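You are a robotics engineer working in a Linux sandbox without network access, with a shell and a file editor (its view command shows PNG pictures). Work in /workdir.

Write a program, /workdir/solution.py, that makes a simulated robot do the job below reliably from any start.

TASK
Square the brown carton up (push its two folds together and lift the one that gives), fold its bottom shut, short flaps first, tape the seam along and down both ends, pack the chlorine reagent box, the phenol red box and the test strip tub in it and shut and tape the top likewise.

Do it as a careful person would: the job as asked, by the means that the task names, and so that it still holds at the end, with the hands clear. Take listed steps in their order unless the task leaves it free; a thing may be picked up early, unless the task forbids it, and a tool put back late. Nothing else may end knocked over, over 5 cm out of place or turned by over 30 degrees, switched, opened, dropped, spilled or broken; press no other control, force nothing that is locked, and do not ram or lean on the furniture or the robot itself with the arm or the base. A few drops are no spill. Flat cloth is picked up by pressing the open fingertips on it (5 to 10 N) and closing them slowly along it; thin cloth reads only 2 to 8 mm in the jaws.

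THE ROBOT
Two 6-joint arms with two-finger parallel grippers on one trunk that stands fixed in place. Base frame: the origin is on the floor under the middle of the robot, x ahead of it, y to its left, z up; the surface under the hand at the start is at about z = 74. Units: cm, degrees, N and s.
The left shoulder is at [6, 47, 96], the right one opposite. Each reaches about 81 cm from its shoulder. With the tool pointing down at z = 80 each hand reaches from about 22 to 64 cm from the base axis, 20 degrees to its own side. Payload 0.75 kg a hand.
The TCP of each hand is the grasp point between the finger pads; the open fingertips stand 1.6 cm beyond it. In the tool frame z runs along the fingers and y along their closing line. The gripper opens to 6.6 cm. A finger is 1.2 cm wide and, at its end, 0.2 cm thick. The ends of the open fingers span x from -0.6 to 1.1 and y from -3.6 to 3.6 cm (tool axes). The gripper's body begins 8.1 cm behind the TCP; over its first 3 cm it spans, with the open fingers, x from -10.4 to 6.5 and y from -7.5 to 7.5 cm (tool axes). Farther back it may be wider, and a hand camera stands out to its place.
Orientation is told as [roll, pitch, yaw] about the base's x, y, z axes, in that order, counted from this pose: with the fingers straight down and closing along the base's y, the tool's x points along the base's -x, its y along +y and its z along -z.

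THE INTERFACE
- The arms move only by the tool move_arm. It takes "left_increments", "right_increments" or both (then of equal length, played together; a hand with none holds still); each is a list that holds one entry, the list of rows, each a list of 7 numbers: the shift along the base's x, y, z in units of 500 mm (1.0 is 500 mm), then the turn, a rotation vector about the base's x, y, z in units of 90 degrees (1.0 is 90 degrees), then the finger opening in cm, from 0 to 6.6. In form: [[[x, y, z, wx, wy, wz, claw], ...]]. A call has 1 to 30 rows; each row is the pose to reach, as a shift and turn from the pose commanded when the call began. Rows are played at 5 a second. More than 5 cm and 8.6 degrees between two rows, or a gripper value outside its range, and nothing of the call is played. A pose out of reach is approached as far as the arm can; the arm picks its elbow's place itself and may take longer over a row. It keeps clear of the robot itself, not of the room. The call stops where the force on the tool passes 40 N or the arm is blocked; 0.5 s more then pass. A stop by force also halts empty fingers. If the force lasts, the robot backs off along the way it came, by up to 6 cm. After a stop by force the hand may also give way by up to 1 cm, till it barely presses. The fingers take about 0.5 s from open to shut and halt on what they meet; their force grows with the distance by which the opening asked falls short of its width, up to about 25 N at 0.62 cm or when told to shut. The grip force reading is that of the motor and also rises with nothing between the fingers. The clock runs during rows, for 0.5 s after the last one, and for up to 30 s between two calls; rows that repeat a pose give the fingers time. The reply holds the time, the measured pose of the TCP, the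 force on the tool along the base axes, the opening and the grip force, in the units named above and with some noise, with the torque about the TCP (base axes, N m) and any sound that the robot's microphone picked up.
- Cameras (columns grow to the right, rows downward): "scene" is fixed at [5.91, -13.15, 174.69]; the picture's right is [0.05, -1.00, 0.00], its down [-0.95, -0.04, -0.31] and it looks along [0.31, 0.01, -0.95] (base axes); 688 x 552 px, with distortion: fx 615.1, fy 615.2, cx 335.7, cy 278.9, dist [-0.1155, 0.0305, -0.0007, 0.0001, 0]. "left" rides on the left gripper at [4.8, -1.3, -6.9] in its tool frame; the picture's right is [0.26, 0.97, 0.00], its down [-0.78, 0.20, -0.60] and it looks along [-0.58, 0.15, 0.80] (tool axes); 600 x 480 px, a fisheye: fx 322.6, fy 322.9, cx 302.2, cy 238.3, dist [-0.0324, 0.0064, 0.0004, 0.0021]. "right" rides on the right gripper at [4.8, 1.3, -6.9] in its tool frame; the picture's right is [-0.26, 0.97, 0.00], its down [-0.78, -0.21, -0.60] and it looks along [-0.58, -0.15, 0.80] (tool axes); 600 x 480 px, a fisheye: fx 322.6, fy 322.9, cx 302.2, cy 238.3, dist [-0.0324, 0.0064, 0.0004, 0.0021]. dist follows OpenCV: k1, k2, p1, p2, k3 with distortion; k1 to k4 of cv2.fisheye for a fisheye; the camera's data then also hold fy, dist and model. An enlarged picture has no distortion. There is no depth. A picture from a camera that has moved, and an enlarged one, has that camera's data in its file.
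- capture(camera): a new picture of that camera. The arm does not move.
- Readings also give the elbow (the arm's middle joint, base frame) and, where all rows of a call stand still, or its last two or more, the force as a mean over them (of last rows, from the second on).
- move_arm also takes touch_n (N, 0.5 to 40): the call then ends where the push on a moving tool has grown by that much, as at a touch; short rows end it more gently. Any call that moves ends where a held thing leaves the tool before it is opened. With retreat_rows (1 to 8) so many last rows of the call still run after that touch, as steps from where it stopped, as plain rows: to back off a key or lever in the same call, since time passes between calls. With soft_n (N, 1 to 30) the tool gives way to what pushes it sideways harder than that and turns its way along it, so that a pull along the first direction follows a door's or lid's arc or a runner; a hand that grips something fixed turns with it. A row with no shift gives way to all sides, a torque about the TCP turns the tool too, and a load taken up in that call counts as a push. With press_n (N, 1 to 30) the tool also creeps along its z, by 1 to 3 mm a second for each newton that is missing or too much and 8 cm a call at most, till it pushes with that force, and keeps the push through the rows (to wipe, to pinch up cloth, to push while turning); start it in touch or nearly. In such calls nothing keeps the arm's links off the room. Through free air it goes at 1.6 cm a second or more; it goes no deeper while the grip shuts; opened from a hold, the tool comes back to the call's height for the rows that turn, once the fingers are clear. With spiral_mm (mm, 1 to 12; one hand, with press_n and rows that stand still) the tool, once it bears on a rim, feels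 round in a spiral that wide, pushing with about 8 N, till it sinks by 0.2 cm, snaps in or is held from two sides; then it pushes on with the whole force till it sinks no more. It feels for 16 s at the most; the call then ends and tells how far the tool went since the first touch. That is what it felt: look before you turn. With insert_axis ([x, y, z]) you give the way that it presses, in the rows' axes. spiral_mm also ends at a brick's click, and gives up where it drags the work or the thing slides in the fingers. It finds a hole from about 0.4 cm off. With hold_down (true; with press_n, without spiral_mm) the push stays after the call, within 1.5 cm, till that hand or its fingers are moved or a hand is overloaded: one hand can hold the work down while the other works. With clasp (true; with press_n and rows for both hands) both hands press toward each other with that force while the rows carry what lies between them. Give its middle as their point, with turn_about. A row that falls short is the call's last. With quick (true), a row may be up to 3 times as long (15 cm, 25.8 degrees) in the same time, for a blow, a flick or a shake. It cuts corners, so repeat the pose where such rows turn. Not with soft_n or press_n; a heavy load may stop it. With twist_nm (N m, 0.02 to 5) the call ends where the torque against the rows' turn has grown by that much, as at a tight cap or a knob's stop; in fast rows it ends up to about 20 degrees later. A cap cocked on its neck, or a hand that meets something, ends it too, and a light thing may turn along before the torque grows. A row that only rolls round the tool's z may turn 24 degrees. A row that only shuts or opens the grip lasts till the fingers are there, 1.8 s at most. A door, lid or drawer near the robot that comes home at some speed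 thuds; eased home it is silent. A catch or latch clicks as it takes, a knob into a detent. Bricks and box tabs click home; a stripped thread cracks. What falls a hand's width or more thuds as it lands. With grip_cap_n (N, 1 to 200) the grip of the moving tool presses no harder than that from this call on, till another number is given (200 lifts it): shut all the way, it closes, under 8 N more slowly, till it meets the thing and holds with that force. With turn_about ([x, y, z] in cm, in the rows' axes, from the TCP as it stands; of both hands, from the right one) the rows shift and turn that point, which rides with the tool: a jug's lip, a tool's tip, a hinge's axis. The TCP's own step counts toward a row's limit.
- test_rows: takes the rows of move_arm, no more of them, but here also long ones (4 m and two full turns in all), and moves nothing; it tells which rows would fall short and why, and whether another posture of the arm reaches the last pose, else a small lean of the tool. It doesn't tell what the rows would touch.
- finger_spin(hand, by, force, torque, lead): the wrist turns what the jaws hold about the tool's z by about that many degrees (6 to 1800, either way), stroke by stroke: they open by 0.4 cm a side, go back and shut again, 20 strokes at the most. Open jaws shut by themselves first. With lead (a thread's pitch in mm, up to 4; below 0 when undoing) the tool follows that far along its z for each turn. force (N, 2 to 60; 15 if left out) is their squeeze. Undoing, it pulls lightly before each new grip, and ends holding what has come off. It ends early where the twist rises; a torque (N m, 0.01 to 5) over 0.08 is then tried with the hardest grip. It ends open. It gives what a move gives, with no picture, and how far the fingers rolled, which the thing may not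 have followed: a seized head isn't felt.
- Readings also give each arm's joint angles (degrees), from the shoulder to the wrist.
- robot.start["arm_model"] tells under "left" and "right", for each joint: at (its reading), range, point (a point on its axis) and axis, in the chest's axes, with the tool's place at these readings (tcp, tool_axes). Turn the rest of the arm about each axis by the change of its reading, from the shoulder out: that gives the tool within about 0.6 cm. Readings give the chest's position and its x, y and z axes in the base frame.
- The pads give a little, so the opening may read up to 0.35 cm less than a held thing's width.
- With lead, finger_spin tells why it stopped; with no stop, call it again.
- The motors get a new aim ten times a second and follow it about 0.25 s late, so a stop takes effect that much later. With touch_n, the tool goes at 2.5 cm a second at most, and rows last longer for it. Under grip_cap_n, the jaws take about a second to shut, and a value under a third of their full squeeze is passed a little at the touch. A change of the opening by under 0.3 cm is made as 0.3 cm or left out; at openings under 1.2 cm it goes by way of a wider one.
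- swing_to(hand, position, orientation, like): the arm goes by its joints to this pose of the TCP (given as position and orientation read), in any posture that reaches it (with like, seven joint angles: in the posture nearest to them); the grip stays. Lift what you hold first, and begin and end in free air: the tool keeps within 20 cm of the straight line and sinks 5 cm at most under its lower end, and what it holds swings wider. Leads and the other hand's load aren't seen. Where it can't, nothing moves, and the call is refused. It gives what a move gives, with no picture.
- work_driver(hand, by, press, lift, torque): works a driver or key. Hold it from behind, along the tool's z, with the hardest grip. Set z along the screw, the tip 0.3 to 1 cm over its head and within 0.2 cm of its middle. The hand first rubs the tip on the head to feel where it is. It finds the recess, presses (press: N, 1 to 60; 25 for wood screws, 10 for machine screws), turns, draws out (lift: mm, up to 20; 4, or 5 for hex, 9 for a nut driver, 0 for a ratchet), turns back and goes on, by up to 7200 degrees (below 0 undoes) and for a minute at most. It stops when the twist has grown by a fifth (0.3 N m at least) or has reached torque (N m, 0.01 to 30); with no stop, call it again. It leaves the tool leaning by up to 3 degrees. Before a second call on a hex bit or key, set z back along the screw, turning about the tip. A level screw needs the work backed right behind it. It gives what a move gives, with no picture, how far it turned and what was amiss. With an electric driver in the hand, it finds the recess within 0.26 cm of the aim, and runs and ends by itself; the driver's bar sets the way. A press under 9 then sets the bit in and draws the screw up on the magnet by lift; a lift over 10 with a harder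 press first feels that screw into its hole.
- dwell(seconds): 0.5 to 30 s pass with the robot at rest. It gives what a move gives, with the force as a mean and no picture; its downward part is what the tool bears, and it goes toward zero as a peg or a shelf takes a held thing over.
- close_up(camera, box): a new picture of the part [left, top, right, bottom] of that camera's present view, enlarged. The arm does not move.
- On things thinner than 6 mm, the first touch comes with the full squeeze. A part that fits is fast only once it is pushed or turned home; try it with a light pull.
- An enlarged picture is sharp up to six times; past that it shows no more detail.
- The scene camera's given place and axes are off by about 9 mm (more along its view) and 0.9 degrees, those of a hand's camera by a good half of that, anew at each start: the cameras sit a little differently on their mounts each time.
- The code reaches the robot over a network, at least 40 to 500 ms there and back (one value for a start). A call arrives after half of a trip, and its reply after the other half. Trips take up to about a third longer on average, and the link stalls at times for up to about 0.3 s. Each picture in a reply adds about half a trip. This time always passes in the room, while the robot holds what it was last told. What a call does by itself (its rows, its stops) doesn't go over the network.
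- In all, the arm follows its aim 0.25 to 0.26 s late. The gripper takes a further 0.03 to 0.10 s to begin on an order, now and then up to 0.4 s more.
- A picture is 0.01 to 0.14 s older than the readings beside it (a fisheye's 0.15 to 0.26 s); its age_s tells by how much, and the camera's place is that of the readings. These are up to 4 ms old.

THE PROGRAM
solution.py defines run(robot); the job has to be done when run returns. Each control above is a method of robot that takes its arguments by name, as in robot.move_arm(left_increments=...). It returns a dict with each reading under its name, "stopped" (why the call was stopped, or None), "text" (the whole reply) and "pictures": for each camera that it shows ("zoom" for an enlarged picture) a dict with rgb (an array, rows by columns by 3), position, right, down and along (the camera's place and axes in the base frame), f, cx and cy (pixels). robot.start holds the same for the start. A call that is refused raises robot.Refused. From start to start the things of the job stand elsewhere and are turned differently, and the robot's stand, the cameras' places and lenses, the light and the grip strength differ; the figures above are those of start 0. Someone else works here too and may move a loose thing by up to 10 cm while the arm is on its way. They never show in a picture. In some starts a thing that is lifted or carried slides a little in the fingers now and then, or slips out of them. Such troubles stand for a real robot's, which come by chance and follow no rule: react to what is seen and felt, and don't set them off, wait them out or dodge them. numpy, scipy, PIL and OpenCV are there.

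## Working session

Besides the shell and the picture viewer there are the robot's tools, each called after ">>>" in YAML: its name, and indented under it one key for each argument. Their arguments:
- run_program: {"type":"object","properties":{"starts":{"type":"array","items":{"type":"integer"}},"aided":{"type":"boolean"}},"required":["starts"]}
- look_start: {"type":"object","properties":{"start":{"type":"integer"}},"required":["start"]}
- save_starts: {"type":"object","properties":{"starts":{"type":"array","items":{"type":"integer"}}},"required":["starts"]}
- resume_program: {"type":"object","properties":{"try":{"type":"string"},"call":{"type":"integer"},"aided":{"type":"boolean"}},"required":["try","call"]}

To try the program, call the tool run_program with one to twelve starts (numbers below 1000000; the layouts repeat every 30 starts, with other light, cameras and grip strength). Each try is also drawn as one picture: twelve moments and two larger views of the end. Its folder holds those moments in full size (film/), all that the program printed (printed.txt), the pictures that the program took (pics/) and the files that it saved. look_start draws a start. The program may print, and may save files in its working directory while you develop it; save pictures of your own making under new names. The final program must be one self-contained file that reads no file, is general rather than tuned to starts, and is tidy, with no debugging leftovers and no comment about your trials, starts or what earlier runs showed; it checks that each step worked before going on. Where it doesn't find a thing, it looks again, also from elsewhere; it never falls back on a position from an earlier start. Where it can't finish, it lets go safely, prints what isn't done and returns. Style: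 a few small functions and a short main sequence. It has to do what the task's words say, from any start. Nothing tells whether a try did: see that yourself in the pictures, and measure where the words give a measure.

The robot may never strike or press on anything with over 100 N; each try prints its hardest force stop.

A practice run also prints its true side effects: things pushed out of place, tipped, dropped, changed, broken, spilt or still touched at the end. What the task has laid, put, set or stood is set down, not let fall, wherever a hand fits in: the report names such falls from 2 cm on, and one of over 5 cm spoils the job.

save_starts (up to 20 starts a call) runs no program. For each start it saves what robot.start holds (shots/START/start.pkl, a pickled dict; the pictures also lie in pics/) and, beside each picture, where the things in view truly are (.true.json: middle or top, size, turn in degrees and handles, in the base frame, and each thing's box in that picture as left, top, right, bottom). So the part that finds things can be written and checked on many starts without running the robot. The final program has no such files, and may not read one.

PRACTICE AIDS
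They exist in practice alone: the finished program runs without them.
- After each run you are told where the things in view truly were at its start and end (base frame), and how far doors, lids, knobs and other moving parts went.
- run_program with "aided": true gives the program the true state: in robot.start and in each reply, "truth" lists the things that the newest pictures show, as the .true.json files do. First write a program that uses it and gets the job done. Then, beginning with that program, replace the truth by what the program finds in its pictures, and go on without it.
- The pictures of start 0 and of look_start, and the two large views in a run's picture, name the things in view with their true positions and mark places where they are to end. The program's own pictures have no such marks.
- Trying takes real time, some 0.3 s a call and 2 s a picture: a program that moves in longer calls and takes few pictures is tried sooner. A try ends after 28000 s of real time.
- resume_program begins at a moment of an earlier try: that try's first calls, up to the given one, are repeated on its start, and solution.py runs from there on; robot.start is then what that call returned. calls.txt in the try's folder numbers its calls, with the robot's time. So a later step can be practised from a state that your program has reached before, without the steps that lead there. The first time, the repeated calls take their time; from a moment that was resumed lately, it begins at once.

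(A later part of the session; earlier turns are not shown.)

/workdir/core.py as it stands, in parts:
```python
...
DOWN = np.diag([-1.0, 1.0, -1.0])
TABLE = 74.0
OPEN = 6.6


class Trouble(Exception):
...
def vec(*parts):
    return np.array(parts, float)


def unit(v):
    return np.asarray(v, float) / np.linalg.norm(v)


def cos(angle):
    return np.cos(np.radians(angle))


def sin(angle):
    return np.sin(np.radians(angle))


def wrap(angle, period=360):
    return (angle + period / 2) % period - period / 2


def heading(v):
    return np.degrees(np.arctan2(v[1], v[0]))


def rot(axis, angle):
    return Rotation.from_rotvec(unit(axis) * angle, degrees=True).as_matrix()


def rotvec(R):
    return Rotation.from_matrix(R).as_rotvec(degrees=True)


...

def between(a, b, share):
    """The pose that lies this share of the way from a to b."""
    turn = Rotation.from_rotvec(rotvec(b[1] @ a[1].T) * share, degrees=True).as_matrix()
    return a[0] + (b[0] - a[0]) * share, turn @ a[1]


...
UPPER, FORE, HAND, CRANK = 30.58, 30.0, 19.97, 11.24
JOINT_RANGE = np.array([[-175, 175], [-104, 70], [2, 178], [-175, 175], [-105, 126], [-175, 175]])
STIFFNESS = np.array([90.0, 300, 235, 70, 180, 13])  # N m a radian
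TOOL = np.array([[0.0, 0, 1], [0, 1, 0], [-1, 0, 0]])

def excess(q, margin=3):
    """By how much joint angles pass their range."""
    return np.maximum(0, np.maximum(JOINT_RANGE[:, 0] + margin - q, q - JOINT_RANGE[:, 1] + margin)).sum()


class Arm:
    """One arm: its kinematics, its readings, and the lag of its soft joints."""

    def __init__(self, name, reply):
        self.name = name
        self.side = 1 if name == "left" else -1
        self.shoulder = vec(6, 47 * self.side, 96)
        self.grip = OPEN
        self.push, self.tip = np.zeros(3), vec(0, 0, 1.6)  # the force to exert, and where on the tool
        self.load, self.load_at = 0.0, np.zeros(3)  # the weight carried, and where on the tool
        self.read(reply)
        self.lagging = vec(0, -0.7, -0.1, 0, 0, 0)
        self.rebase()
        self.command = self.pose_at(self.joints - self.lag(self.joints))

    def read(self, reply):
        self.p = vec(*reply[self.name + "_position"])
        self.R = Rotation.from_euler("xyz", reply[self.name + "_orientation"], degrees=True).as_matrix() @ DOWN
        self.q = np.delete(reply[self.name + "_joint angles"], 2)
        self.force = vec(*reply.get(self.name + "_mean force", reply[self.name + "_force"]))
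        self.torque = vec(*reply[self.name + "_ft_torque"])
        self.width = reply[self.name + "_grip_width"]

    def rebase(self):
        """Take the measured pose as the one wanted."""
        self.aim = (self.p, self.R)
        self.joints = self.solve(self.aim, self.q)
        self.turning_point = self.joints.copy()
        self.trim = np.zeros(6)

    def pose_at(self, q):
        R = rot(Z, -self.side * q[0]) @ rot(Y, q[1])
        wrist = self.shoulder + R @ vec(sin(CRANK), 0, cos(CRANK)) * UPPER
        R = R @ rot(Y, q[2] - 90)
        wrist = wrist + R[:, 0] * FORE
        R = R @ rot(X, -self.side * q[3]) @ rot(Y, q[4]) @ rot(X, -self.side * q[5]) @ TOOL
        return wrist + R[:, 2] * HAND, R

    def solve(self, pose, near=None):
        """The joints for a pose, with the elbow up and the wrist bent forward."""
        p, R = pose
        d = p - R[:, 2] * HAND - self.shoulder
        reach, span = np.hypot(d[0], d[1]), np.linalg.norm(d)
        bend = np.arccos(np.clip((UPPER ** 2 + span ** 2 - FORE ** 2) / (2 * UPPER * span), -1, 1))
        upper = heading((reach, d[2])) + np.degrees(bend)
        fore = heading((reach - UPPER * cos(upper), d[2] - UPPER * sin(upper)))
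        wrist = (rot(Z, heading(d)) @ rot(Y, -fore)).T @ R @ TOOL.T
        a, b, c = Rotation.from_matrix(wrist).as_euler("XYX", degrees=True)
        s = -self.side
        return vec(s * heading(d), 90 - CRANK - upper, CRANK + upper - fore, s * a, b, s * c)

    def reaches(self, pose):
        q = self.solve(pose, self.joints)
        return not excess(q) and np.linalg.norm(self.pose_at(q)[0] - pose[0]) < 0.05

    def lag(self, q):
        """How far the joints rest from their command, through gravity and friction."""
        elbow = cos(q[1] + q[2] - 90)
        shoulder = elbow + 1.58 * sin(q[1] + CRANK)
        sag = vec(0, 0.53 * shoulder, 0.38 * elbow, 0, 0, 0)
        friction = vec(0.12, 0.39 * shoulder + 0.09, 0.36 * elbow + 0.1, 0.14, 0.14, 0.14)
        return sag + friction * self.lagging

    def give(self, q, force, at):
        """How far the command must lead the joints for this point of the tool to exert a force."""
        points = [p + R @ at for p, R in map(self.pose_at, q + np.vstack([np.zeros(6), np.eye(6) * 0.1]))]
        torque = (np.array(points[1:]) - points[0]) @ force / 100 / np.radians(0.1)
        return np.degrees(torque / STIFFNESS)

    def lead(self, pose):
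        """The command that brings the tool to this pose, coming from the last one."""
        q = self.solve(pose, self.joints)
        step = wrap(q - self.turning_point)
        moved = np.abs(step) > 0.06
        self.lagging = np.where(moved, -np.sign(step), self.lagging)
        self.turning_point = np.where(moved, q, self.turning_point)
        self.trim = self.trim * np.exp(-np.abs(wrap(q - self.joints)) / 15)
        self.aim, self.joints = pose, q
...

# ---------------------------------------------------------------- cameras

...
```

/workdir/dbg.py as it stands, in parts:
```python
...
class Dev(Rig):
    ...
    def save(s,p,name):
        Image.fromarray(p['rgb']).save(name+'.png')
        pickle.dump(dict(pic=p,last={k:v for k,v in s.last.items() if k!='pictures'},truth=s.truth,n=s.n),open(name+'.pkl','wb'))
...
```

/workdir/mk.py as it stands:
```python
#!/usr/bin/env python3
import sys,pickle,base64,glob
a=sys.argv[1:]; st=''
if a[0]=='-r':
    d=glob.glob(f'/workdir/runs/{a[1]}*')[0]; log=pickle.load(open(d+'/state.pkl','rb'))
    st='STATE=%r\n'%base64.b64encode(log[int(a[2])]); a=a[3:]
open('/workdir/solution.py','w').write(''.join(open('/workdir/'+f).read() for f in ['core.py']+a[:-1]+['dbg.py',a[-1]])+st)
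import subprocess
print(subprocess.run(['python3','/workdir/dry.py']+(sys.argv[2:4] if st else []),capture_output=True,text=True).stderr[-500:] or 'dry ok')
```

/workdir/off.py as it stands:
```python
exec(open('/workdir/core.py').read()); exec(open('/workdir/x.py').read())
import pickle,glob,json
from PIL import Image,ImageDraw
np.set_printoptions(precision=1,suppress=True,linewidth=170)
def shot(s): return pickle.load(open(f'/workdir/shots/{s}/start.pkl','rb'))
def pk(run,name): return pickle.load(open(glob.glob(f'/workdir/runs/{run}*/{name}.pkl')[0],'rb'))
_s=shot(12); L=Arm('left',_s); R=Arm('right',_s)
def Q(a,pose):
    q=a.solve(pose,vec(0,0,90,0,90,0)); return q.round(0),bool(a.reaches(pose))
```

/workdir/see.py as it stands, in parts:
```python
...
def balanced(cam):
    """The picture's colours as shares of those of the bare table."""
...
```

View /workdir/v/m.jpg

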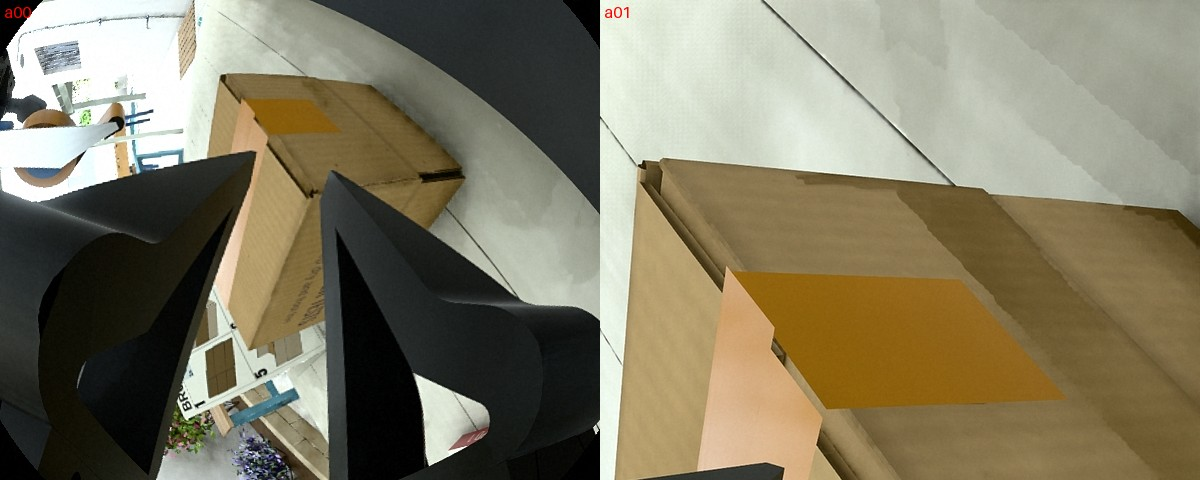

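```bash
cd /workdir; ls runs/055_start12/pics runs/055_start12/*.png runs/04[89]_start12/*.png runs/05[0-4]_start12/*.png | head -60; cat e33.py e34.py e35.py e36.py; cat mont.py
```

```text
runs/048_start12/film.png
runs/049_start12/a00.png
runs/049_start12/a01.png
runs/049_start12/a02.png
runs/049_start12/film.png
runs/050_start12/a00.png
runs/050_start12/a01.png
runs/050_start12/a02.png
runs/050_start12/a03.png
runs/050_start12/a04.png
runs/050_start12/a05.png
runs/050_start12/film.png
runs/051_start12/a00.png
runs/051_start12/a01.png
runs/051_start12/a02.png
runs/051_start12/a03.png
runs/051_start12/film.png
runs/052_start12/film.png
runs/053_start12/a00.png
runs/053_start12/film.png
runs/054_start12/film.png
runs/055_start12/a00.png
runs/055_start12/film.png

runs/055_start12/pics:
254_scene.json
254_scene.png
257_right.json
257_right.png
268_right.json
268_right.png
270_right.json
270_right.png
272_right.json
272_right.png
274_right.json
274_right.png
277_right.json
277_right.png
279_right.json
279_right.png
293_right.json
293_right.png
294_right.json
294_right.png
def gfit(b,tag=''):
    b.look('right'); R=b.right; g=b.thing('blue tape gun')
    c=R.R.T@(np.array(g['centre'])-R.p); h=R.R.T@(np.array(g['handles'][0])-R.p) if 'handles' in g else c*0
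    d=c-h
    print(f"[{b.n}] {tag} c{c.round(1)} h{h.round(1)} pitch {np.degrees(np.arctan2(d[2],-d[0])):.0f} side {np.degrees(np.arctan2(d[1],np.hypot(d[0],d[2]))):.0f} w{R.width} F{R.force.round(0)} e{R.error.round(1)} tilt{g['tilt']}")
def main(b,L,R):
    b.go(L,[30,20,108],DOWN)
    b.go(R,[42,-55,100],DOWN,OPEN); R.resync(); b.look('right')
    g=b.thing('blue tape gun'); Rg=rot(Z,g['yaw']); G=np.array(g['centre']); P=G+Rg@[-3.4,-1.7,-0.7]
    b.via(R,(P+Z*12,Rg@DOWN),(P+Z*4,)); b.settle(R); b.go(R,P,speed=1,hold=1); b.settle(R); gfit(b,'at'); b.snap('right')
    b.go(R,grip=0,hold=3,grip_cap_n=200); gfit(b,'shut')
    b.shift(R,Z*3,speed=0.5,hold=1); gfit(b,'up3')
    b.shift(R,Z*10,speed=1,hold=1); gfit(b,'up13'); b.wait(5); gfit(b,'wait')
    b.mem['grip']=vec(-3.4,-1.7,-0.7); b.mem['home']=P,Rg; b.mem['tilt']=90
    p,Q=gunpose(b,vec(50,-35,90),gunR(-X,0),90)
    b.go(R,p,Q,speed=2,hold=2); gfit(b,'vertical'); b.snap('right'); b.snap('scene'); print(R.q)
    for a in (30,60,0):
        b.go(R,p,gunpose(b,p,gunR(-X,a),90)[1],hold=2); gfit(b,f'lean{a}')
def main(b,L,R):
    for f in (15,8,5):
        b.go(R,hold=5,grip_cap_n=f); gfit(b,f'cap{f}')
    b.go(R,hold=5,grip_cap_n=200); gfit(b,'full'); ro,G=gtrue(b); print(ro,G); b.snap('right')
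    M,Rz=vec(36.55,-1.3,74),rot(Z,0.5); w,u,_=Rz.T
    Q=Rz@rot(Z,180)@DOWN
    b.via(L,(M-w*7+u*8+Z*28,Q,OPEN),(M-w*7+Z*25,)); b.settle(L)
    b.go(L,M-w*7+Z*19,speed=1,hold=1)
    for k in range(5):
        b.line('',L)
        if L.p[2]<93.9: break
        b.shift(L,-Z*0.6,hold=1)
    b.mem['M']=M,Rz; b.mem['ro']=ro,G
    def P(s,z,lean,y=0):
        Rt=gunR(-w,lean)@G.T; return M*[1,1,0]+w*s+u*y+Z*z-Rt@ro,Rt
    def gl(tag): b.line(f'{tag} ro{(R.p+R.R@ro).round(1)}',R)
    b.go(R,*P(15,88,10,-12),speed=2); b.go(R,*P(14.5,87,10),hold=1); b.settle(R); b.snap('right'); gl('near'); print(gtrue(b)[0])
    for s in (13.2,12.5,11.8,11.2):
        b.go(R,*P(s,87,10),hold=1,speed=1); gl(f's{s}')
    for z in (89,91):
        b.go(R,*P(11.2,z,10),hold=1,speed=0.7); gl(f'z{z}')
    b.snap('right'); print(gtrue(b)[0])
    for s,z in ((11.3,92.2),(10.5,92.5),(8,92.3),(5,92.3)):
        b.go(R,*P(s,z,10),hold=1,speed=0.7); gl(f'{s},{z}')
    b.snap('scene',at=[47,-1,92]); b.snap('right'); print(gtrue(b)[0]); b.snap('left'); others(b)
def main(b,L,R):
    b.shift(L,Z*4); b.swing(L,vec(45,22,104),rot(Z,-115)@DOWN); b.go(L,[53,17,92]); b.snap('left',at=[48,-1,88],half=130); others(b)
def main(b,L,R):
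    P={L:vec(48,36,75.6),R:vec(50,-36,75.6)}
    P[L]=vec(53,30,75.6)
    both(b,lambda a:(P[a]+Z*20,DOWN),speed=3); both(b,lambda a:(P[a]+Z*1,DOWN),speed=3)
    for dz in (0.5,1,1.5,2,2.5): both(b,lambda a:(P[a]-Z*dz,DOWN),hold=2)
    for d,ax,an in [((1.2,0,0),X,0),((-1.2,0,0),X,0),((0,1.2,0),X,0),((0,-1.2,0),X,0),((0,0,0),X,5),((0,0,0),X,-5),((0,0,0),Y,5),((0,0,0),Y,-5),((0,0,0),Z,4),((0,0,0),Z,-4),((0,0,0),Z,0)]:
        both(b,lambda a:(P[a]-Z*2.5+d,rot(ax,an)@DOWN),hold=3)
    both(b,lambda a:(P[a]+Z*10,DOWN),hold=2)
    for k,(p,Q) in enumerate([((40,20,95),rot(X,-40)@DOWN),((30,10,100),rot(X,-80)@DOWN),((45,30,105),rot(Y,-50)@DOWN),((30,40,90),rot(Z,-60)@DOWN),((35,15,88),rot(Z,50)@DOWN)]):
        m=np.diag([1,-1,1.])
        both(b,lambda a:(vec(*p),Q) if a is L else (m@p,m@Q@m),speed=3,hold=3)
import sys
from PIL import Image,ImageDraw
def mont(files,out,cols=2,w=688):
    ims=[Image.open(f).convert('RGB') for f in files]
    h=int(w*0.8)
    W=Image.new('RGB',(cols*w,((len(ims)+cols-1)//cols)*h))
    for i,im in enumerate(ims):
        im=im.resize((w,int(im.height*w/im.width)),Image.LANCZOS); ImageDraw.Draw(im).text((4,2),files[i].split('/')[-1][:-4],fill=(255,0,0),font_size=16)
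        W.paste(im,((i%cols)*w,(i//cols)*h))
    W.save(out,quality=90)
if __name__=='__main__':
    mont(sys.argv[3:],'/workdir/v/m.jpg',int(sys.argv[1]),int(sys.argv[2]))
```

```bash
cd /workdir; cat runs/049_start12/printed.txt runs/050_start12/printed.txt | cut -c1-170 | head -40; python3 mont.py 3 600 runs/049_start12/a00.png runs/049_start12/a01.png runs/049_start12/a02.png runs/055_start12/pics/257_right.png runs/055_start12/pics/254_scene.png runs/055_start12/a00.png
```

```text
[211] at c[-3.4  1.8 -0.7] h[ 6.  -0.1 -0.8] pitch 0 side 11 w6.59 F[ 2. -1.  4.] e[ 0.  -0.1 -0. ] tilt0
[214] shut c[-3.7  1.8 -0.8] h[ 5.7  0.1 -0.8] pitch 0 side 10 w2.26 F[ 0. -0.  4.] e[-0.1 -0.1 -0.1] tilt0
[216] up3 c[-3.7  2.3 -0.1] h[ 5.3 -0.3 -1.5] pitch 9 side 16 w2.19 F[  0.  -1. -11.] e[-0.2 -0.1 -0.3] tilt9
[218] up13 c[-3.8  1.9  1.9] h[ 3.5 -0.2 -3.7] pitch 38 side 13 w2.19 F[  2.  -1. -10.] e[-0.3  0.  -0.2] tilt37
[220] wait c[-3.8  2.   1.9] h[ 3.6 -0.2 -3.8] pitch 38 side 13 w2.19 F[  2.  -0. -10.] e[-0.2 -0.  -0.1] tilt37
[222] vertical c[-4.6  1.4  2.5] h[ 3.2 -0.4 -2.7] pitch 34 side 11 w2.19 F[13. -2. -7.] e[-0.2 -0.  -0.8] tilt122
[-8.9 28.7 85.7 85.  98.1 66.4]
[226] lean30 c[-4.3  1.2  2.7] h[ 3.3 -0.6 -2.8] pitch 36 side 11 w2.19 F[ 5. -1. -7.] e[-0.2 -0.  -0.7] tilt117
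[228] lean60 c[-3.9  1.1  2.7] h[ 3.6 -0.7 -2.9] pitch 37 side 11 w2.19 F[ 7. -1. -7.] e[-0.2 -0.  -0.7] tilt105
[230] lean0 c[-4.6  1.4  2.5] h[ 3.1 -0.4 -2.7] pitch 34 side 11 w2.19 F[ 2. -0. -7.] e[-0.2  0.  -0.7] tilt122
[232] cap15 c[-4.5  1.4  2.5] h[ 3.2 -0.4 -2.7] pitch 34 side 11 w2.19 F[ 5. -0. -7.] e[-0.2  0.  -0.7] tilt122
[234] cap8 c[-4.6  1.4  2.3] h[ 3.5 -0.4 -2.5] pitch 31 side 11 w2.2 F[ 4. -1. -7.] e[-0.2  0.  -0.6] tilt119
[236] cap5 c[-4.8  1.4  1.6] h[ 4.  -0.5 -1.7] pitch 20 side 11 w2.2 F[ 4. -1. -6.] e[-0.2  0.  -0.6] tilt109
[238] full c[-4.8  1.4  1.6] h[ 4.  -0.5 -1.7] pitch 20 side 11 w2.19 F[ 0. -0. -7.] e[-0.2  0.  -0.5] tilt109
[-18.05  -2.73   6.48] [[-0.94  0.   -0.35]
 [ 0.    1.    0.  ]
 [ 0.35 -0.   -0.94]]
[244] L[29.7 -1.6 94.5] e[0.14 -0.22 1.49] F[2 -7 14] C[36.7, 6.4, 86.6] y-180 t90 W=88 bb=80 fb=74 lb=89 rb=89
[245] L[29.7 -1.7 94.1] e[0.14 -0.32 1.68] F[2 -4 15] C[36.7, 6.4, 86.6] y-180 t90 W=88 bb=84 fb=81 lb=89 rb=90
[246] L[29.7 -1.7 93.6] e[0.13 -0.31 1.76] F[3 -7 18] C[36.7, 6.5, 86.6] y-180 t90 W=88 bb=90 fb=89 lb=90 rb=90
[252] near ro[51.1 -1.2 86.9] R[50.5 -1 106.2] e[0.06 -0.06 -0.12] F[13 9 -7] w2.19 C[36.7, 6.5, 86.6] y-180 t90 W=88 bb=90 fb=89 lb=90 rb=90
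[-17.79  -2.42   6.53]
[253] s13.2 ro[49.7 -1.4 86.5] R[49.1 -1 105.9] e[0.01 -0.06 -0.47] F[15 9 -5] w2.19 C[36.7, 6.5, 86.6] y-180 t90 W=88 bb=90 fb=89 lb=90 rb=90
[254] s12.5 ro[49.7 -1.7 86.5] R[48.8 -1.4 105.8] e[0.39 -0.36 -0.51] F[16 9 -4] w2.19 C[36.7, 6.5, 86.6] y-180 t90 W=88 bb=90 fb=89 lb=90 rb=90
[255] s11.8 ro[49.5 -2.1 86.5] R[48.5 -1.7 105.9] e[0.83 -0.7 -0.48] F[17 10 -4] w2.19 C[36.7, 6.5, 86.6] y-180 t90 W=88 bb=90 fb=89 lb=90 rb=90
[256] s11.2 ro[49.5 -2.4 86.6] R[48.2 -1.9 105.9] e[1.1 -0.93 -0.46] F[18 9 -5] w2.19 C[36.7, 6.5, 86.6] y-180 t90 W=88 bb=90 fb=89 lb=90 rb=90
[257] z89 ro[49.3 -2.3 88.5] R[48.1 -1.8 107.8] e[1 -0.83 -0.52] F[6 2 -9] w2.19 C[36.7, 6.5, 86.6] y-180 t90 W=88 bb=90 fb=89 lb=90 rb=90
[258] z91 ro[49.3 -2.3 90.4] R[48.1 -1.8 109.7] e[0.96 -0.77 -0.68] F[6 2 -9] w2.19 C[36.7, 6.5, 86.6] y-180 t90 W=88 bb=90 fb=89 lb=90 rb=90
[-17.7   -1.97   6.76]
[260] 11.3,92.2 ro[49.2 -2.2 91.6] R[48.1 -1.7 111 ] e[0.86 -0.73 -0.6 ] F[5 2 -10] w2.19 C[36.7, 6.5, 86.6] y-180 t90 W=88 bb=90 fb=89 lb=90 rb=90
[261] 10.5,92.5 ro[48.8 -2.4 92.2] R[47.4 -1.9 111.6] e[1.02 -0.9 -0.3 ] F[17 9 -1] w2.19 C[36.7, 6.4, 86.6] y-180 t90 W=88 bb=90 fb=89 lb=90 rb=90
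[262] 8,92.3 ro[47.4 -2.7 92.6] R[45.4 -2.3 111.8] e[1.47 -1.29 0.17] F[15 7 2] w2.2 C[36.7, 6.4, 86.6] y-180 t90 W=88 bb=90 fb=89 lb=90 rb=90
[263] 5,92.3 ro[42 -1.4 92.9] R[41.1 -1.3 112.2] e[0.16 -0.29 0.54] F[11 7 3] w2.19 C[36.7, 6.4, 86.6] y-180 t90 W=88 bb=90 fb=89 lb=90 rb=90
[-18.03  -1.67   5.41]
[{'name': 'blue tape gun', 'centre': [43.4, -1.8, 108.1], 'size': [30.7, 12.5, 5.8], 'yaw': -13.0, 'tilt': 85, 'foot_top_z': [91.4, 124.7], 'handles': [[39.3, -1.4, 116.6
```

View /workdir/v/m.jpg

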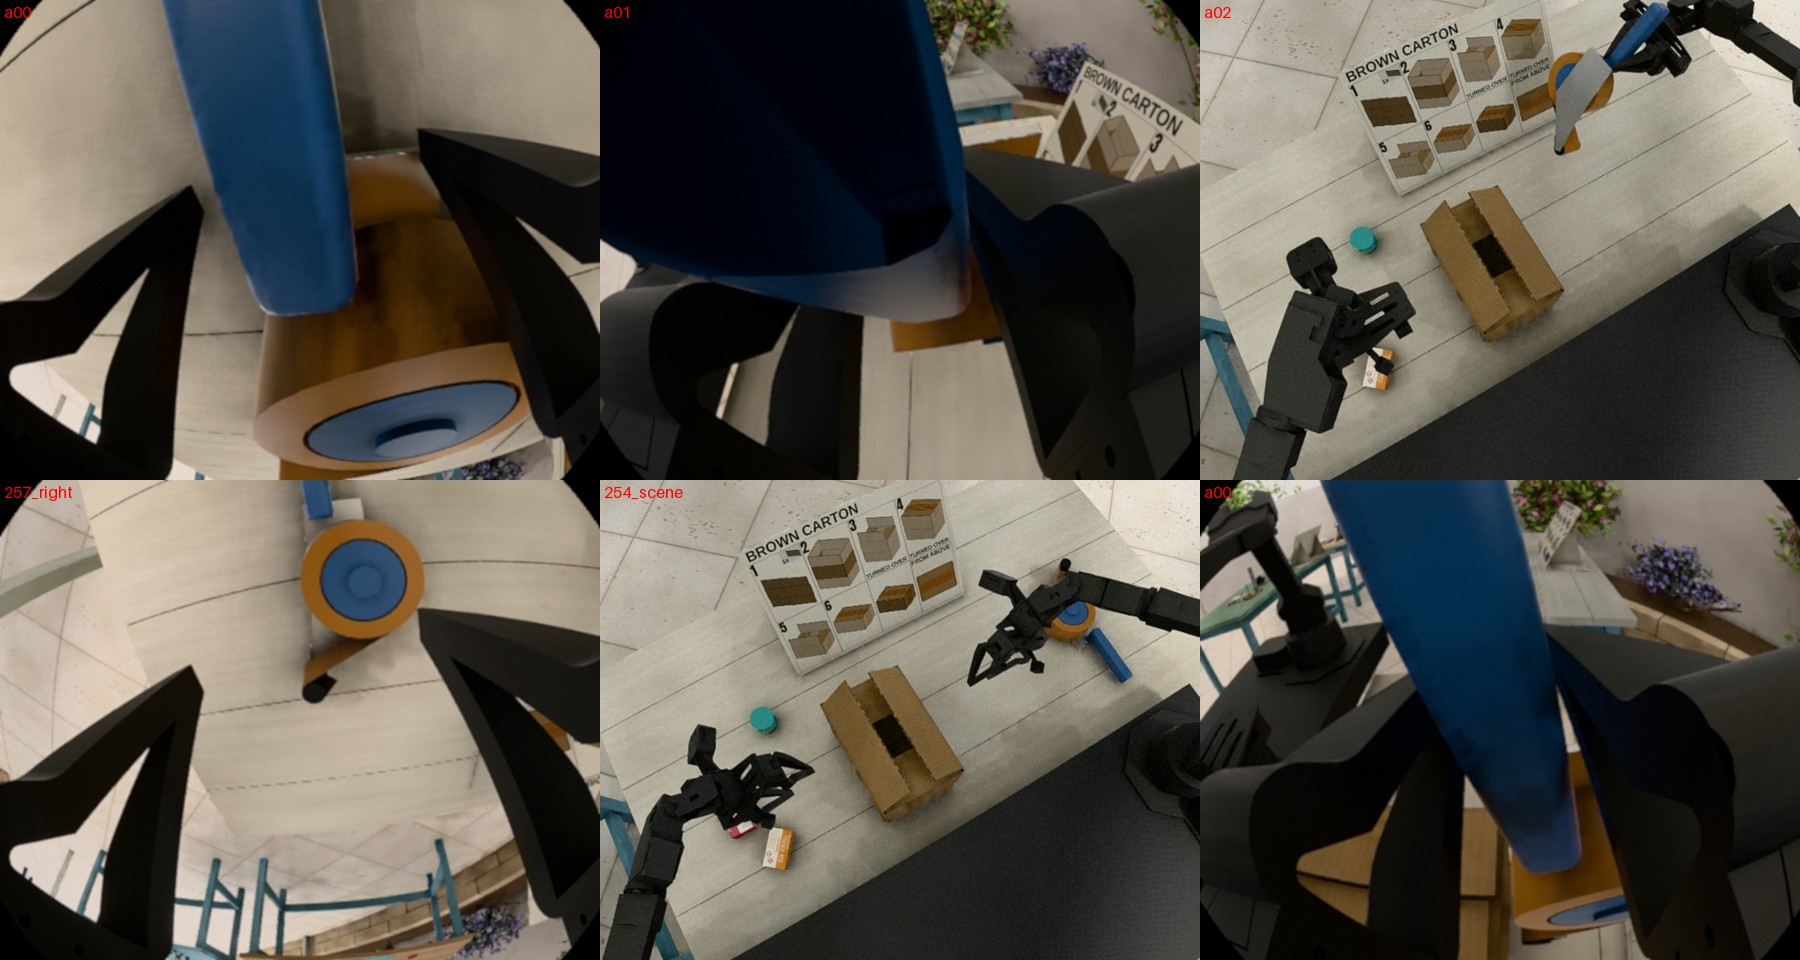

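```bash
cd /workdir; cat > an17.py <<'E'
exec(open('off.py').read())
for s in range(30):
    k={}
    for f in glob.glob(f'shots/{s}/pics/*.true.json'): k.update({t['name']:t for t in json.load(open(f))['things']})
    st=shot(s); c=st['pictures']['scene']
    g=lambda n:(f"{k[n]['centre'][0]:3.0f},{k[n]['centre'][1]:4.0f},{k[n]['yaw']:5.0f}" if n in k else ' '*14)
    print(f'{s:2d}',' |'.join(g(n) for n in('brown carton','chlorine reagent box','phenol red box','test strip tub','blue tape gun','leaflet')),np.round(c['position']).astype(int),round(c['f']),np.round(st['left_position']).astype(int),np.round(st['right_position']).astype(int))
E
python3 an17.py; python3 - <<'E'
import json,glob
from PIL import Image
W=Image.new('RGB',(1500,1000))
i=0
for s in range(30):
  for f in sorted(glob.glob(f'/workdir/shots/{s}/pics/*left*.true.json')):
    im=Image.open(f.replace('.true.json','.png'))
    for t in json.load(open(f))['things']:
        if t['name'].endswith(('box','tub')) and i<24:
            b=t['box']; 
            if min(b[2]-b[0],b[3]-b[1])<50 or b[1]<3 or b[3]>300: continue
            cx,cy=(b[0]+b[2])/2,(b[1]+b[3])/2
            W.paste(im.crop((int(cx-80),int(cy-80),int(cx+80),int(cy+80))).resize((250,250),Image.LANCZOS),(i%6*250,i//6*250)); i+=1
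W.save('/workdir/v/m.jpg',quality=90); print(i)
E
```

```text
 0  35, -13, -107 | 32,  13,  -15 | 40,  22,   71 | 41,   8,  -40 |               | 72, -23,  -91 [  6 -13 175] 615 [ 33  14 103] [ 36 -20  98]
 1  39, -17,  -90 | 30,  10,  127 | 43,  10,  -88 | 54,  -2,   62 | 40, -59,   10 | 76, -24,  -90 [ 20 -32 170] 617 [ 28   5 104] [ 42 -32 105]
 2  36, -13,  -62 | 28,   9,   30 | 38,  22,  -41 | 56,  21,  122 |               | 75, -13,  -90 [ 25  -8 178] 530 [ 32  14 103] [ 38 -17  99]
 3  38,  -7,  -66 | 35,  29,  155 | 53,  25,  -70 | 46,  15, -118 |               |               [ 10  -9 173] 586 [ 31  16 106] [ 34  -8 101]
 4  37, -17, -108 | 28,   8,   -2 | 42,  11,   72 | 50,  17,  -89 |               |               [ 25 -27 175] 584 [ 35   7 102] [ 35 -23 103]
 5  37, -23,  -78 | 47,   4,  170 | 52,  18,  120 | 31,   1, -172 | 46, -62,   16 | 72, -24,  -92 [ 20 -27 177] 584 [ 35   5 104] [ 41 -40 105]
 6  42, -17, -104 | 32,  11,   66 | 26,  -0,  -24 | 60,   5, -128 | 50, -67,   24 | 76, -34,  -89 [ 13 -43 205] 669 [ 35   5 104] [ 43 -31 101]
 7  39, -17,  -90 | 30,  10,   29 | 36,  21,   39 | 54,   0,   81 |               | 76, -24,  -90 [  8  -6 174] 611 [ 34   8 104] [ 37 -20 103]
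 8  35, -14,  -78 | 28,  14,   59 | 38,  22,   89 | 40,  11, -101 |               | 69, -17,  -90 [  8   3 173] 635 [33 13 99] [ 32 -15 102]
 9                | 48,  14,   57 | 48,  29,   45 | 60,  20,  -20 |               |               [ 32  -9 179] 570 [ 32  14 101] [ 27 -10 106]
10  37, -17,  -74 | 41,   5, -152 | 47,  22,   42 | 54,  12, -175 |               | 76, -24,  -90 [ 24   3 177] 575 [ 35   7 103] [ 38 -22 101]
11                | 51,  30, -168 | 29,  19,   36 | 40,  11,  -99 |               |               [  3   7 206] 669 [ 33  12 102] [ 32 -16 105]
12  36,  -4,  -78 | 43,  20,  -34 | 32,  27,  141 | 56,  16, -112 |               |               [ 19   9 172] 561 [36 21 99] [ 28  -7 107]
13  40, -20, -109 | 36,  10,  173 | 34,  27,  100 | 58,   5,  112 |               | 76, -24,  -90 [  4 -10 180] 615 [35  5 99] [ 39 -23  97]
14                | 32,  13, -179 | 40,  26,  -44 | 58,  12,  -83 |               |               [ 15   0 172] 601 [ 30  18 107] [ 33 -12  99]
15  37,  -6, -109 | 28,  12,   30 | 33,  28,  -90 | 53,  14,    9 | 49, -48,   21 | 72, -12,  -90 [ 22  -3 178] 572 [ 32  16 105] [ 40 -13  97]
16  37,  -7,  -77 | 32,  14,  -41 | 43,  23, -164 | 60,   2,  -67 | 42, -51,   -4 | 76, -21,  -91 [  8   8 207] 669 [ 33  11 103] [ 40 -22  99]
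17  38, -29,  -81 | 36,  -7,   54 | 46,  17,  179 | 54,  -8, -118 |               |               [ -11 -112  166] 669 [35  2 97] [ 33 -30 101]
18  36, -17,  -63 | 30,   6,  131 | 46,   6,  -92 | 40,  24,   51 |               | 76, -27,  -89 [  8 -13 214] 669 [ 28   5 106] [ 39 -22 101]
19  31, -15, -105 | 48,   2, -136 | 39,  22,  -87 | 31,   8, -159 | 40, -63,    2 | 69, -24,  -90 [ 16 -12 180] 549 [ 28   8 107] [ 44 -26 100]
20  37,  -9, -111 | 47,  18, -117 | 38,  25,   51 | 35,  36,  -43 | 50, -45,   -8 | 72, -12,  -90 [ 16   0 181] 626 [ 32  16 108] [ 34 -10  97]
21  39, -17,  -90 | 30,  11,   -9 | 49,  20,   35 | 41,  16,   60 |               |               [ 18   9 170] 539 [ 33  12 103] [ 30 -18 107]
22  35, -16,  -93 | 36,  10,   50 | 35,  22, -176 | 56,   3, -149 | 42, -60,  -10 | 68, -24,  -90 [-12 -12 206] 669 [ 35   6 103] [ 40 -28 103]
23                | 55,   5,  -55 | 30,  16,  103 | 40,   8,    2 |               | 72, -28,  -90 [ 12 -26 172] 641 [ 28   7 107] [ 41 -20  97]
24  38, -12,  -87 | 38,  17,  138 | 58,  14,   79 | 55,   3,   53 | 41, -60,    0 | 76, -20,  -90 [ 18  -5 169] 519 [ 34  10 101] [ 41 -21  97]
25  44, -11,  -81 | 30,   6,   69 | 43,  17,    9 | 54,  20,  125 |               |               [ 10 -10 203] 669 [38 16 97] [ 36 -20 102]
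26                | 45,   1,  126 | 56,  20,   48 | 61,  11,  131 |               |               [ 19  17 196] 500 [37 65 97] [ 33 -26 108]
27  41, -24,  -88 | 37,   7,   51 | 45,  16,  -52 | 61,  -3, -162 |               |               [ -1  38 191] 669 [ 35   4 100] [ 33 -31 101]
28  34, -11,  -56 | 28,  17, -123 | 39,  34,   96 | 50,  11,  -36 |               |               [ 16  70 137] 554 [ 31  17 107] [ 26 -11 107]
29  38, -10,  -71 | 32,  23, -151 | 52,  14,  150 | 42,  11,  -90 | 31, -56,   32 | 68, -16,  -88 [ -1 -36 201] 669 [ 33  13 104] [ 36 -20 102]
24
```

View /workdir/v/m.jpg

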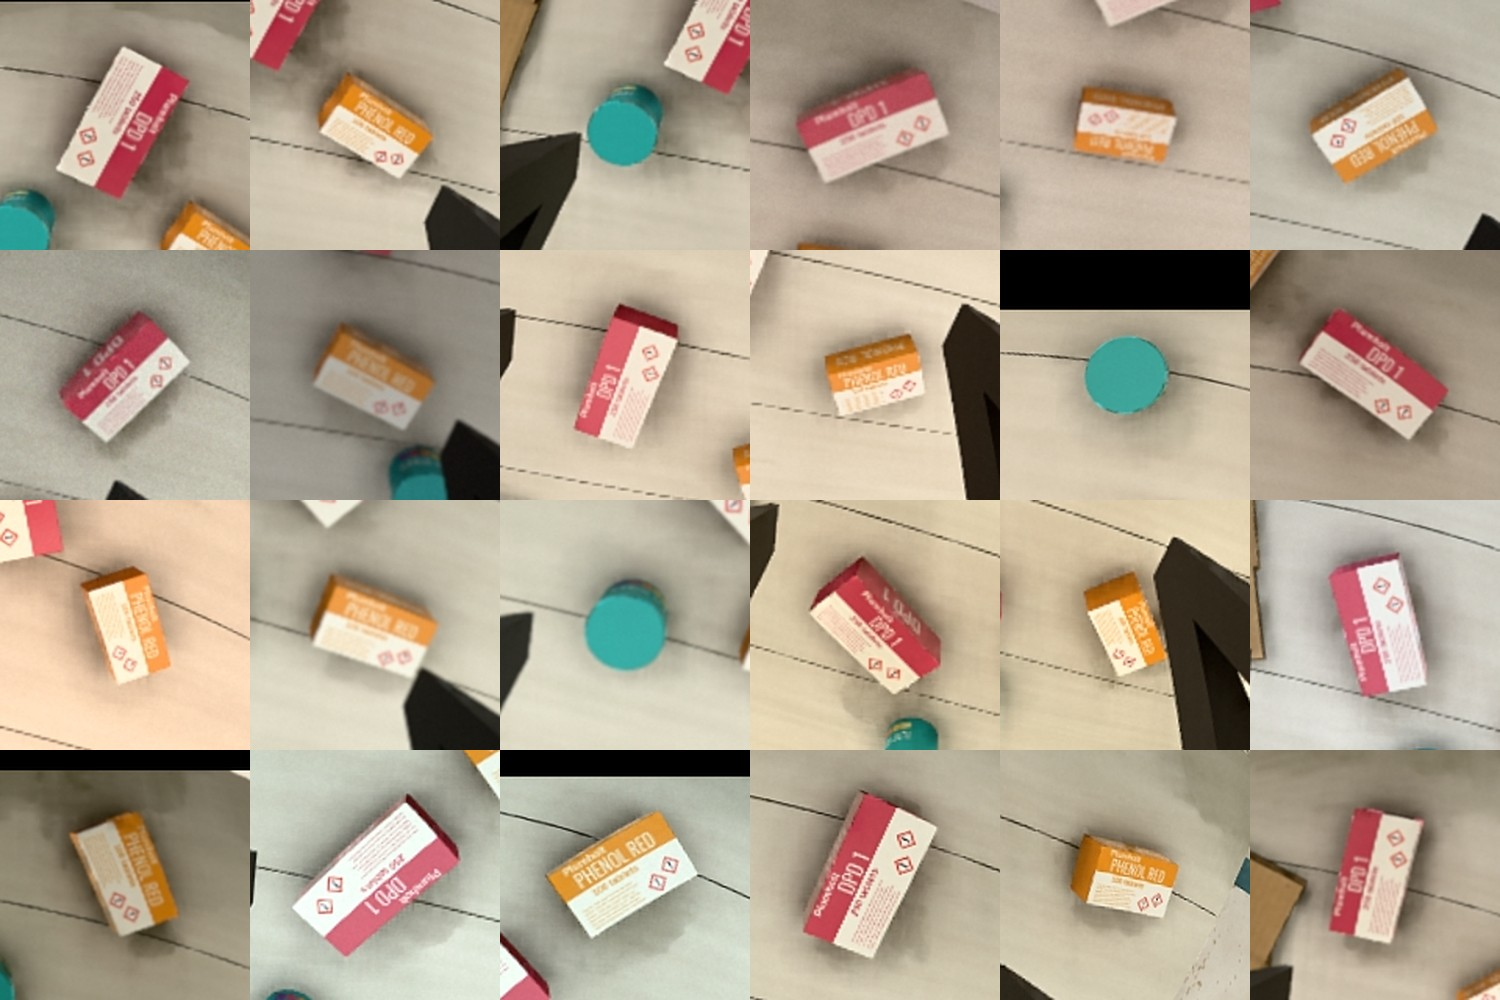

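```bash
cd /workdir; cat > an18.py <<'E'
exec(open('off.py').read()); exec(open('see.py').read())
np.set_printoptions(precision=2,suppress=True,linewidth=170)
d=pk('064_start12','left03'); print([k for k in d['last']]); print(d['last']['text'][:400]); print({k:v for k,v in d['pic'].items() if k!='rgb'})
import collections
S=collections.defaultdict(list)
for s in range(32):
    st=shot(s)
    for c in ('scene','left','right'):
        cam=st['pictures'][c]; col=balanced(cam)
        for t in json.load(open(glob.glob(f'shots/{s}/pics/*{c}*.true.json')[0]))['things']:
            if t['name'].endswith(('box','tub','gun','front wall','back wall')):
                b=[int(v) for v in t['box']]; p=col[max(0,b[1]):b[3],max(0,b[0]):b[2]].reshape(-1,3)
                if len(p)<200: continue
                ch=p/(p.sum(1,keepdims=True)+0.2); a=ch@unit([2,-1,-1]); bb=ch@unit([0,1,-1]); sat=np.hypot(a,bb); hue=np.degrees(np.arctan2(bb,a))
                for nm,h0,w in (('mag',-20,25),('org',30,25),('teal',180,25),('blue',-150,25)):
                    m=(sat>0.07)&(abs(wrap(hue-h0))<w)
                    if m.mean()>0.12: S[t['name'],nm].append([np.percentile(sat[m],60),h0+np.median(wrap(hue[m]-h0)),np.median(p[m].max(1))])
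for k,v in S.items():
    v=np.array(v); print(k,len(v),'sat',np.percentile(v[:,0],[0,10,50,90,100]),'hue',np.percentile(v[:,1],[0,10,50,90,100]).round(0),'val',np.percentile(v[:,2],[0,50,100]))
E
python3 an18.py
```

```text
['stopped', 'text', 'clock', 'left_position', 'left_orientation', 'left_force', 'left_mean force', 'left_ft_torque', 'left_grip_width', 'left_grip_force', 'left_joint angles', 'left_elbow', 'right_position', 'right_orientation', 'right_force', 'right_mean force', 'right_ft_torque', 'right_grip_width', 'right_grip_force', 'right_joint angles', 'right_elbow', "left joints allow a turn about the tool's z of", 'chest position', 'chest axes', 'truth']
clock: 36.3
left_position: [38.73, -8.99, 92.47]
left_orientation: [-31.5, -5.8, -11.0]
left_force: [4.6, -5.7, 3.1]
left_mean force: [-2.43, 4.07, 0.81]
left_ft_torque: [0.17, 0.08, -0.11]
left_grip_width: 6.59
left_grip_force: 0.1
left_joint angles: [54.0, 47.9, 0.0, 46.5, 21.7, 61.2, 34.8]
left_elbow: [21.41, 25.78, 111.69]
right_position: [28.06, -50.2, 108.54]
right_orientation: [0.2, -0.2, 0
{'position': array([33.92, -5.4 , 98.63]), 'right': array([-0.04,  0.85, -0.53]), 'down': array([0.81, 0.34, 0.48]), 'along': array([ 0.58, -0.41, -0.7 ]), 'f': 322.6, 'cx': 302.2, 'cy': 238.3, 'fy': 322.9, 'dist': array([-0.03,  0.01,  0.  ,  0.  ]), 'model': 'fisheye', 'age_s': 0.218}Traceback (most recent call last):
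  File "/workdir/an18.py", line 12, in <module>
    b=[int(v) for v in t['box']]; p=col[max(0,b[1]):b[3],max(0,b[0]):b[2]].reshape(-1,3)
                       ~^^^^^^^
KeyError: 'box'
```

```bash
cd /workdir; sed -i "s/if t\['name'\].endswith(('box'/if 'box' in t and t['name'].endswith(('box'/; /^d=pk/d" an18.py; python3 an18.py
```

```text
('chlorine reagent box', 'mag') 81 sat [0.14 0.16 0.18 0.25 0.36] hue [-17. -13. -12.  -9.   1.] val [0.43 0.94 1.08]
('phenol red box', 'org') 78 sat [0.12 0.15 0.18 0.26 0.32] hue [29. 30. 32. 35. 38.] val [0.17 1.   1.28]
('test strip tub', 'teal') 77 sat [0.17 0.21 0.23 0.27 0.29] hue [180. 184. 185. 185. 186.] val [0.44 0.91 1.01]
('test strip tub', 'blue') 38 sat [0.18 0.19 0.23 0.28 0.3 ] hue [-175. -175. -175. -174. -174.] val [0.72 0.95 1.03]
('brown carton back wall', 'org') 95 sat [0.09 0.11 0.13 0.16 0.21] hue [34. 35. 37. 39. 46.] val [0.18 0.73 0.92]
('blue tape gun', 'org') 23 sat [0.09 0.11 0.23 0.25 0.28] hue [33. 34. 36. 37. 41.] val [0.16 0.74 0.93]
('blue tape gun', 'blue') 11 sat [0.2  0.22 0.24 0.25 0.26] hue [-146. -145. -144. -143. -143.] val [0.74 0.78 0.88]
('chlorine reagent box', 'org') 4 sat [0.08 0.09 0.11 0.12 0.12] hue [32. 33. 35. 43. 46.] val [0.16 0.48 0.81]
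('test strip tub', 'org') 3 sat [0.1  0.1  0.11 0.12 0.13] hue [37. 38. 41. 45. 46.] val [0.1  0.15 0.24]
('phenol red box', 'teal') 1 sat [0.16 0.16 0.16 0.16 0.16] hue [183. 183. 183. 183. 183.] val [0.82 0.82 0.82]
('phenol red box', 'mag') 1 sat [0.15 0.15 0.15 0.15 0.15] hue [-8. -8. -8. -8. -8.] val [0.42 0.42 0.42]
```

```bash
cd /workdir; mkdir -p old2; cp core.py see.py x.py dbg.py mk.py dry.py off.py old2/; mv e[234]*.py an*.py old2/; 
python3 - <<'E'
s=open('core.py').read()
s=s[:s.index("# ---------------------------------------------------------------- cameras")]
s=s.replace('''def rot(axis, angle):
    return Rotation.from_rotvec(unit(axis) * angle, degrees=True).as_matrix()
''','''def turn(vector):
    return cv2.Rodrigues(np.radians(vector))[0]


def rot(axis, angle):
    return turn(unit(axis) * angle)
''')
s=s.replace('''    turn = Rotation.from_rotvec(rotvec(b[1] @ a[1].T) * share, degrees=True).as_matrix()
    return a[0] + (b[0] - a[0]) * share, turn @ a[1]
''','''    return a[0] + (b[0] - a[0]) * share, turn(rotvec(b[1] @ a[1].T) * share) @ a[1]
''')
a=s.index("class Arm:"); b=s.index("    def lag(self, q):")
s=s[:a]+'''class Arm:
    """One arm: its kinematics, its readings, and the lag of its soft joints."""

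    def __init__(self, name, reply):
        self.name = name
        self.side = 1 if name == "left" else -1
        self.shoulder = vec(6, 47 * self.side, 96)
        self.errors = np.zeros(15)  # of the joints' zeros, the shoulder's place, the camera's place and axes
        self.grip = OPEN
        self.push, self.tip = np.zeros(3), TIP  # the force to exert, and where on the tool
        self.load, self.load_at = 0.0, np.zeros(3)  # the weight carried, and where on the tool
        self.read(reply)
        self.lagging = vec(0, -0.7, -0.1, 0, 0, 0)
        self.rebase()
        self.command = self.forward(self.joints - self.lag(self.joints))

    def read(self, reply):
        R = Rotation.from_euler("xyz", reply[self.name + "_orientation"], degrees=True).as_matrix() @ DOWN
        self.q = self.inverse(vec(*reply[self.name + "_position"]), R)
        self.force = vec(*reply.get(self.name + "_mean force", reply[self.name + "_force"]))
        self.width = reply[self.name + "_grip_width"]

    @property
    def pose(self):
        return self.pose_at(self.q)

    @property
    def aim(self):
        return self.pose_at(self.joints)

    @property
    def error(self):
        return point(self.pose, self.tip) - point(self.aim, self.tip)

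    def rebase(self):
        """Take the measured pose as the one wanted."""
        self.joints, self.turning_point, self.trim = self.q, self.q, np.zeros(6)

    def forward(self, q):
        R = rot(Z, -self.side * q[0]) @ rot(Y, q[1])
        wrist = self.shoulder + R @ vec(sin(CRANK), 0, cos(CRANK)) * UPPER
        R = R @ rot(Y, q[2] - 90)
        wrist = wrist + R[:, 0] * FORE
        R = R @ rot(X, -self.side * q[3]) @ rot(Y, q[4]) @ rot(X, -self.side * q[5]) @ TOOL
        return wrist + R[:, 2] * HAND, R

    def inverse(self, p, R):
        """The joints for a pose as the robot reckons it, with the elbow up and the wrist bent forward."""
        d = p - R[:, 2] * HAND - self.shoulder
        reach, span = np.hypot(d[0], d[1]), np.linalg.norm(d)
        bend = np.arccos(np.clip((UPPER ** 2 + span ** 2 - FORE ** 2) / (2 * UPPER * span), -1, 1))
        upper = heading((reach, d[2])) + np.degrees(bend)
        fore = heading((reach - UPPER * cos(upper), d[2] - UPPER * sin(upper)))
        wrist = (rot(Z, heading(d)) @ rot(Y, -fore)).T @ R @ TOOL.T
        a, b, c = Rotation.from_matrix(wrist).as_euler("XYX", degrees=True)
        s = -self.side
        return vec(s * heading(d), 90 - CRANK - upper, CRANK + upper - fore, s * a, b, s * c)

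    def pose_at(self, q):
        """The tool's true pose at these readings."""
        p, R = self.forward(q + self.errors[:6])
        return p + self.errors[6:9], R

    def solve(self, pose):
        return self.inverse(pose[0] - self.errors[6:9], pose[1]) - self.errors[:6]

    def reaches(self, *poses):
        return all(((q > JOINT_RANGE[:, 0]) & (q < JOINT_RANGE[:, 1])).all() for q in map(self.solve, poses))

'''+s[b:]
a=s.index("def excess"); b=s.index("class Arm:"); s=s[:a]+s[b:]
s=s.replace("JOINT_RANGE = np.array([[-175, 175], [-104, 70], [2, 178], [-175, 175], [-105, 126], [-175, 175]])","JOINT_RANGE = np.array([[-170, 170], [-100, 67], [24, 170], [-170, 170], [10, 122], [-170, 170]])")
s=s.replace("OPEN = 6.6\n","OPEN = 6.6\nTIP = np.array([0.2, 0, 1.6])  # the end of the shut fingers\n")
s=s.replace('''def between(a, b, share):''','''def point(pose, local):
    return pose[0] + pose[1] @ local


def between(a, b, share):''')
open('core.py','w').write(s)
E
sed -n '/def lag(self/,$p' core.py | head -5
```

```text
    def lag(self, q):
        """How far the joints rest from their command, through gravity and friction."""
        elbow = cos(q[1] + q[2] - 90)
        shoulder = elbow + 1.58 * sin(q[1] + CRANK)
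        sag = vec(0, 0.53 * shoulder, 0.38 * elbow, 0, 0, 0)
```

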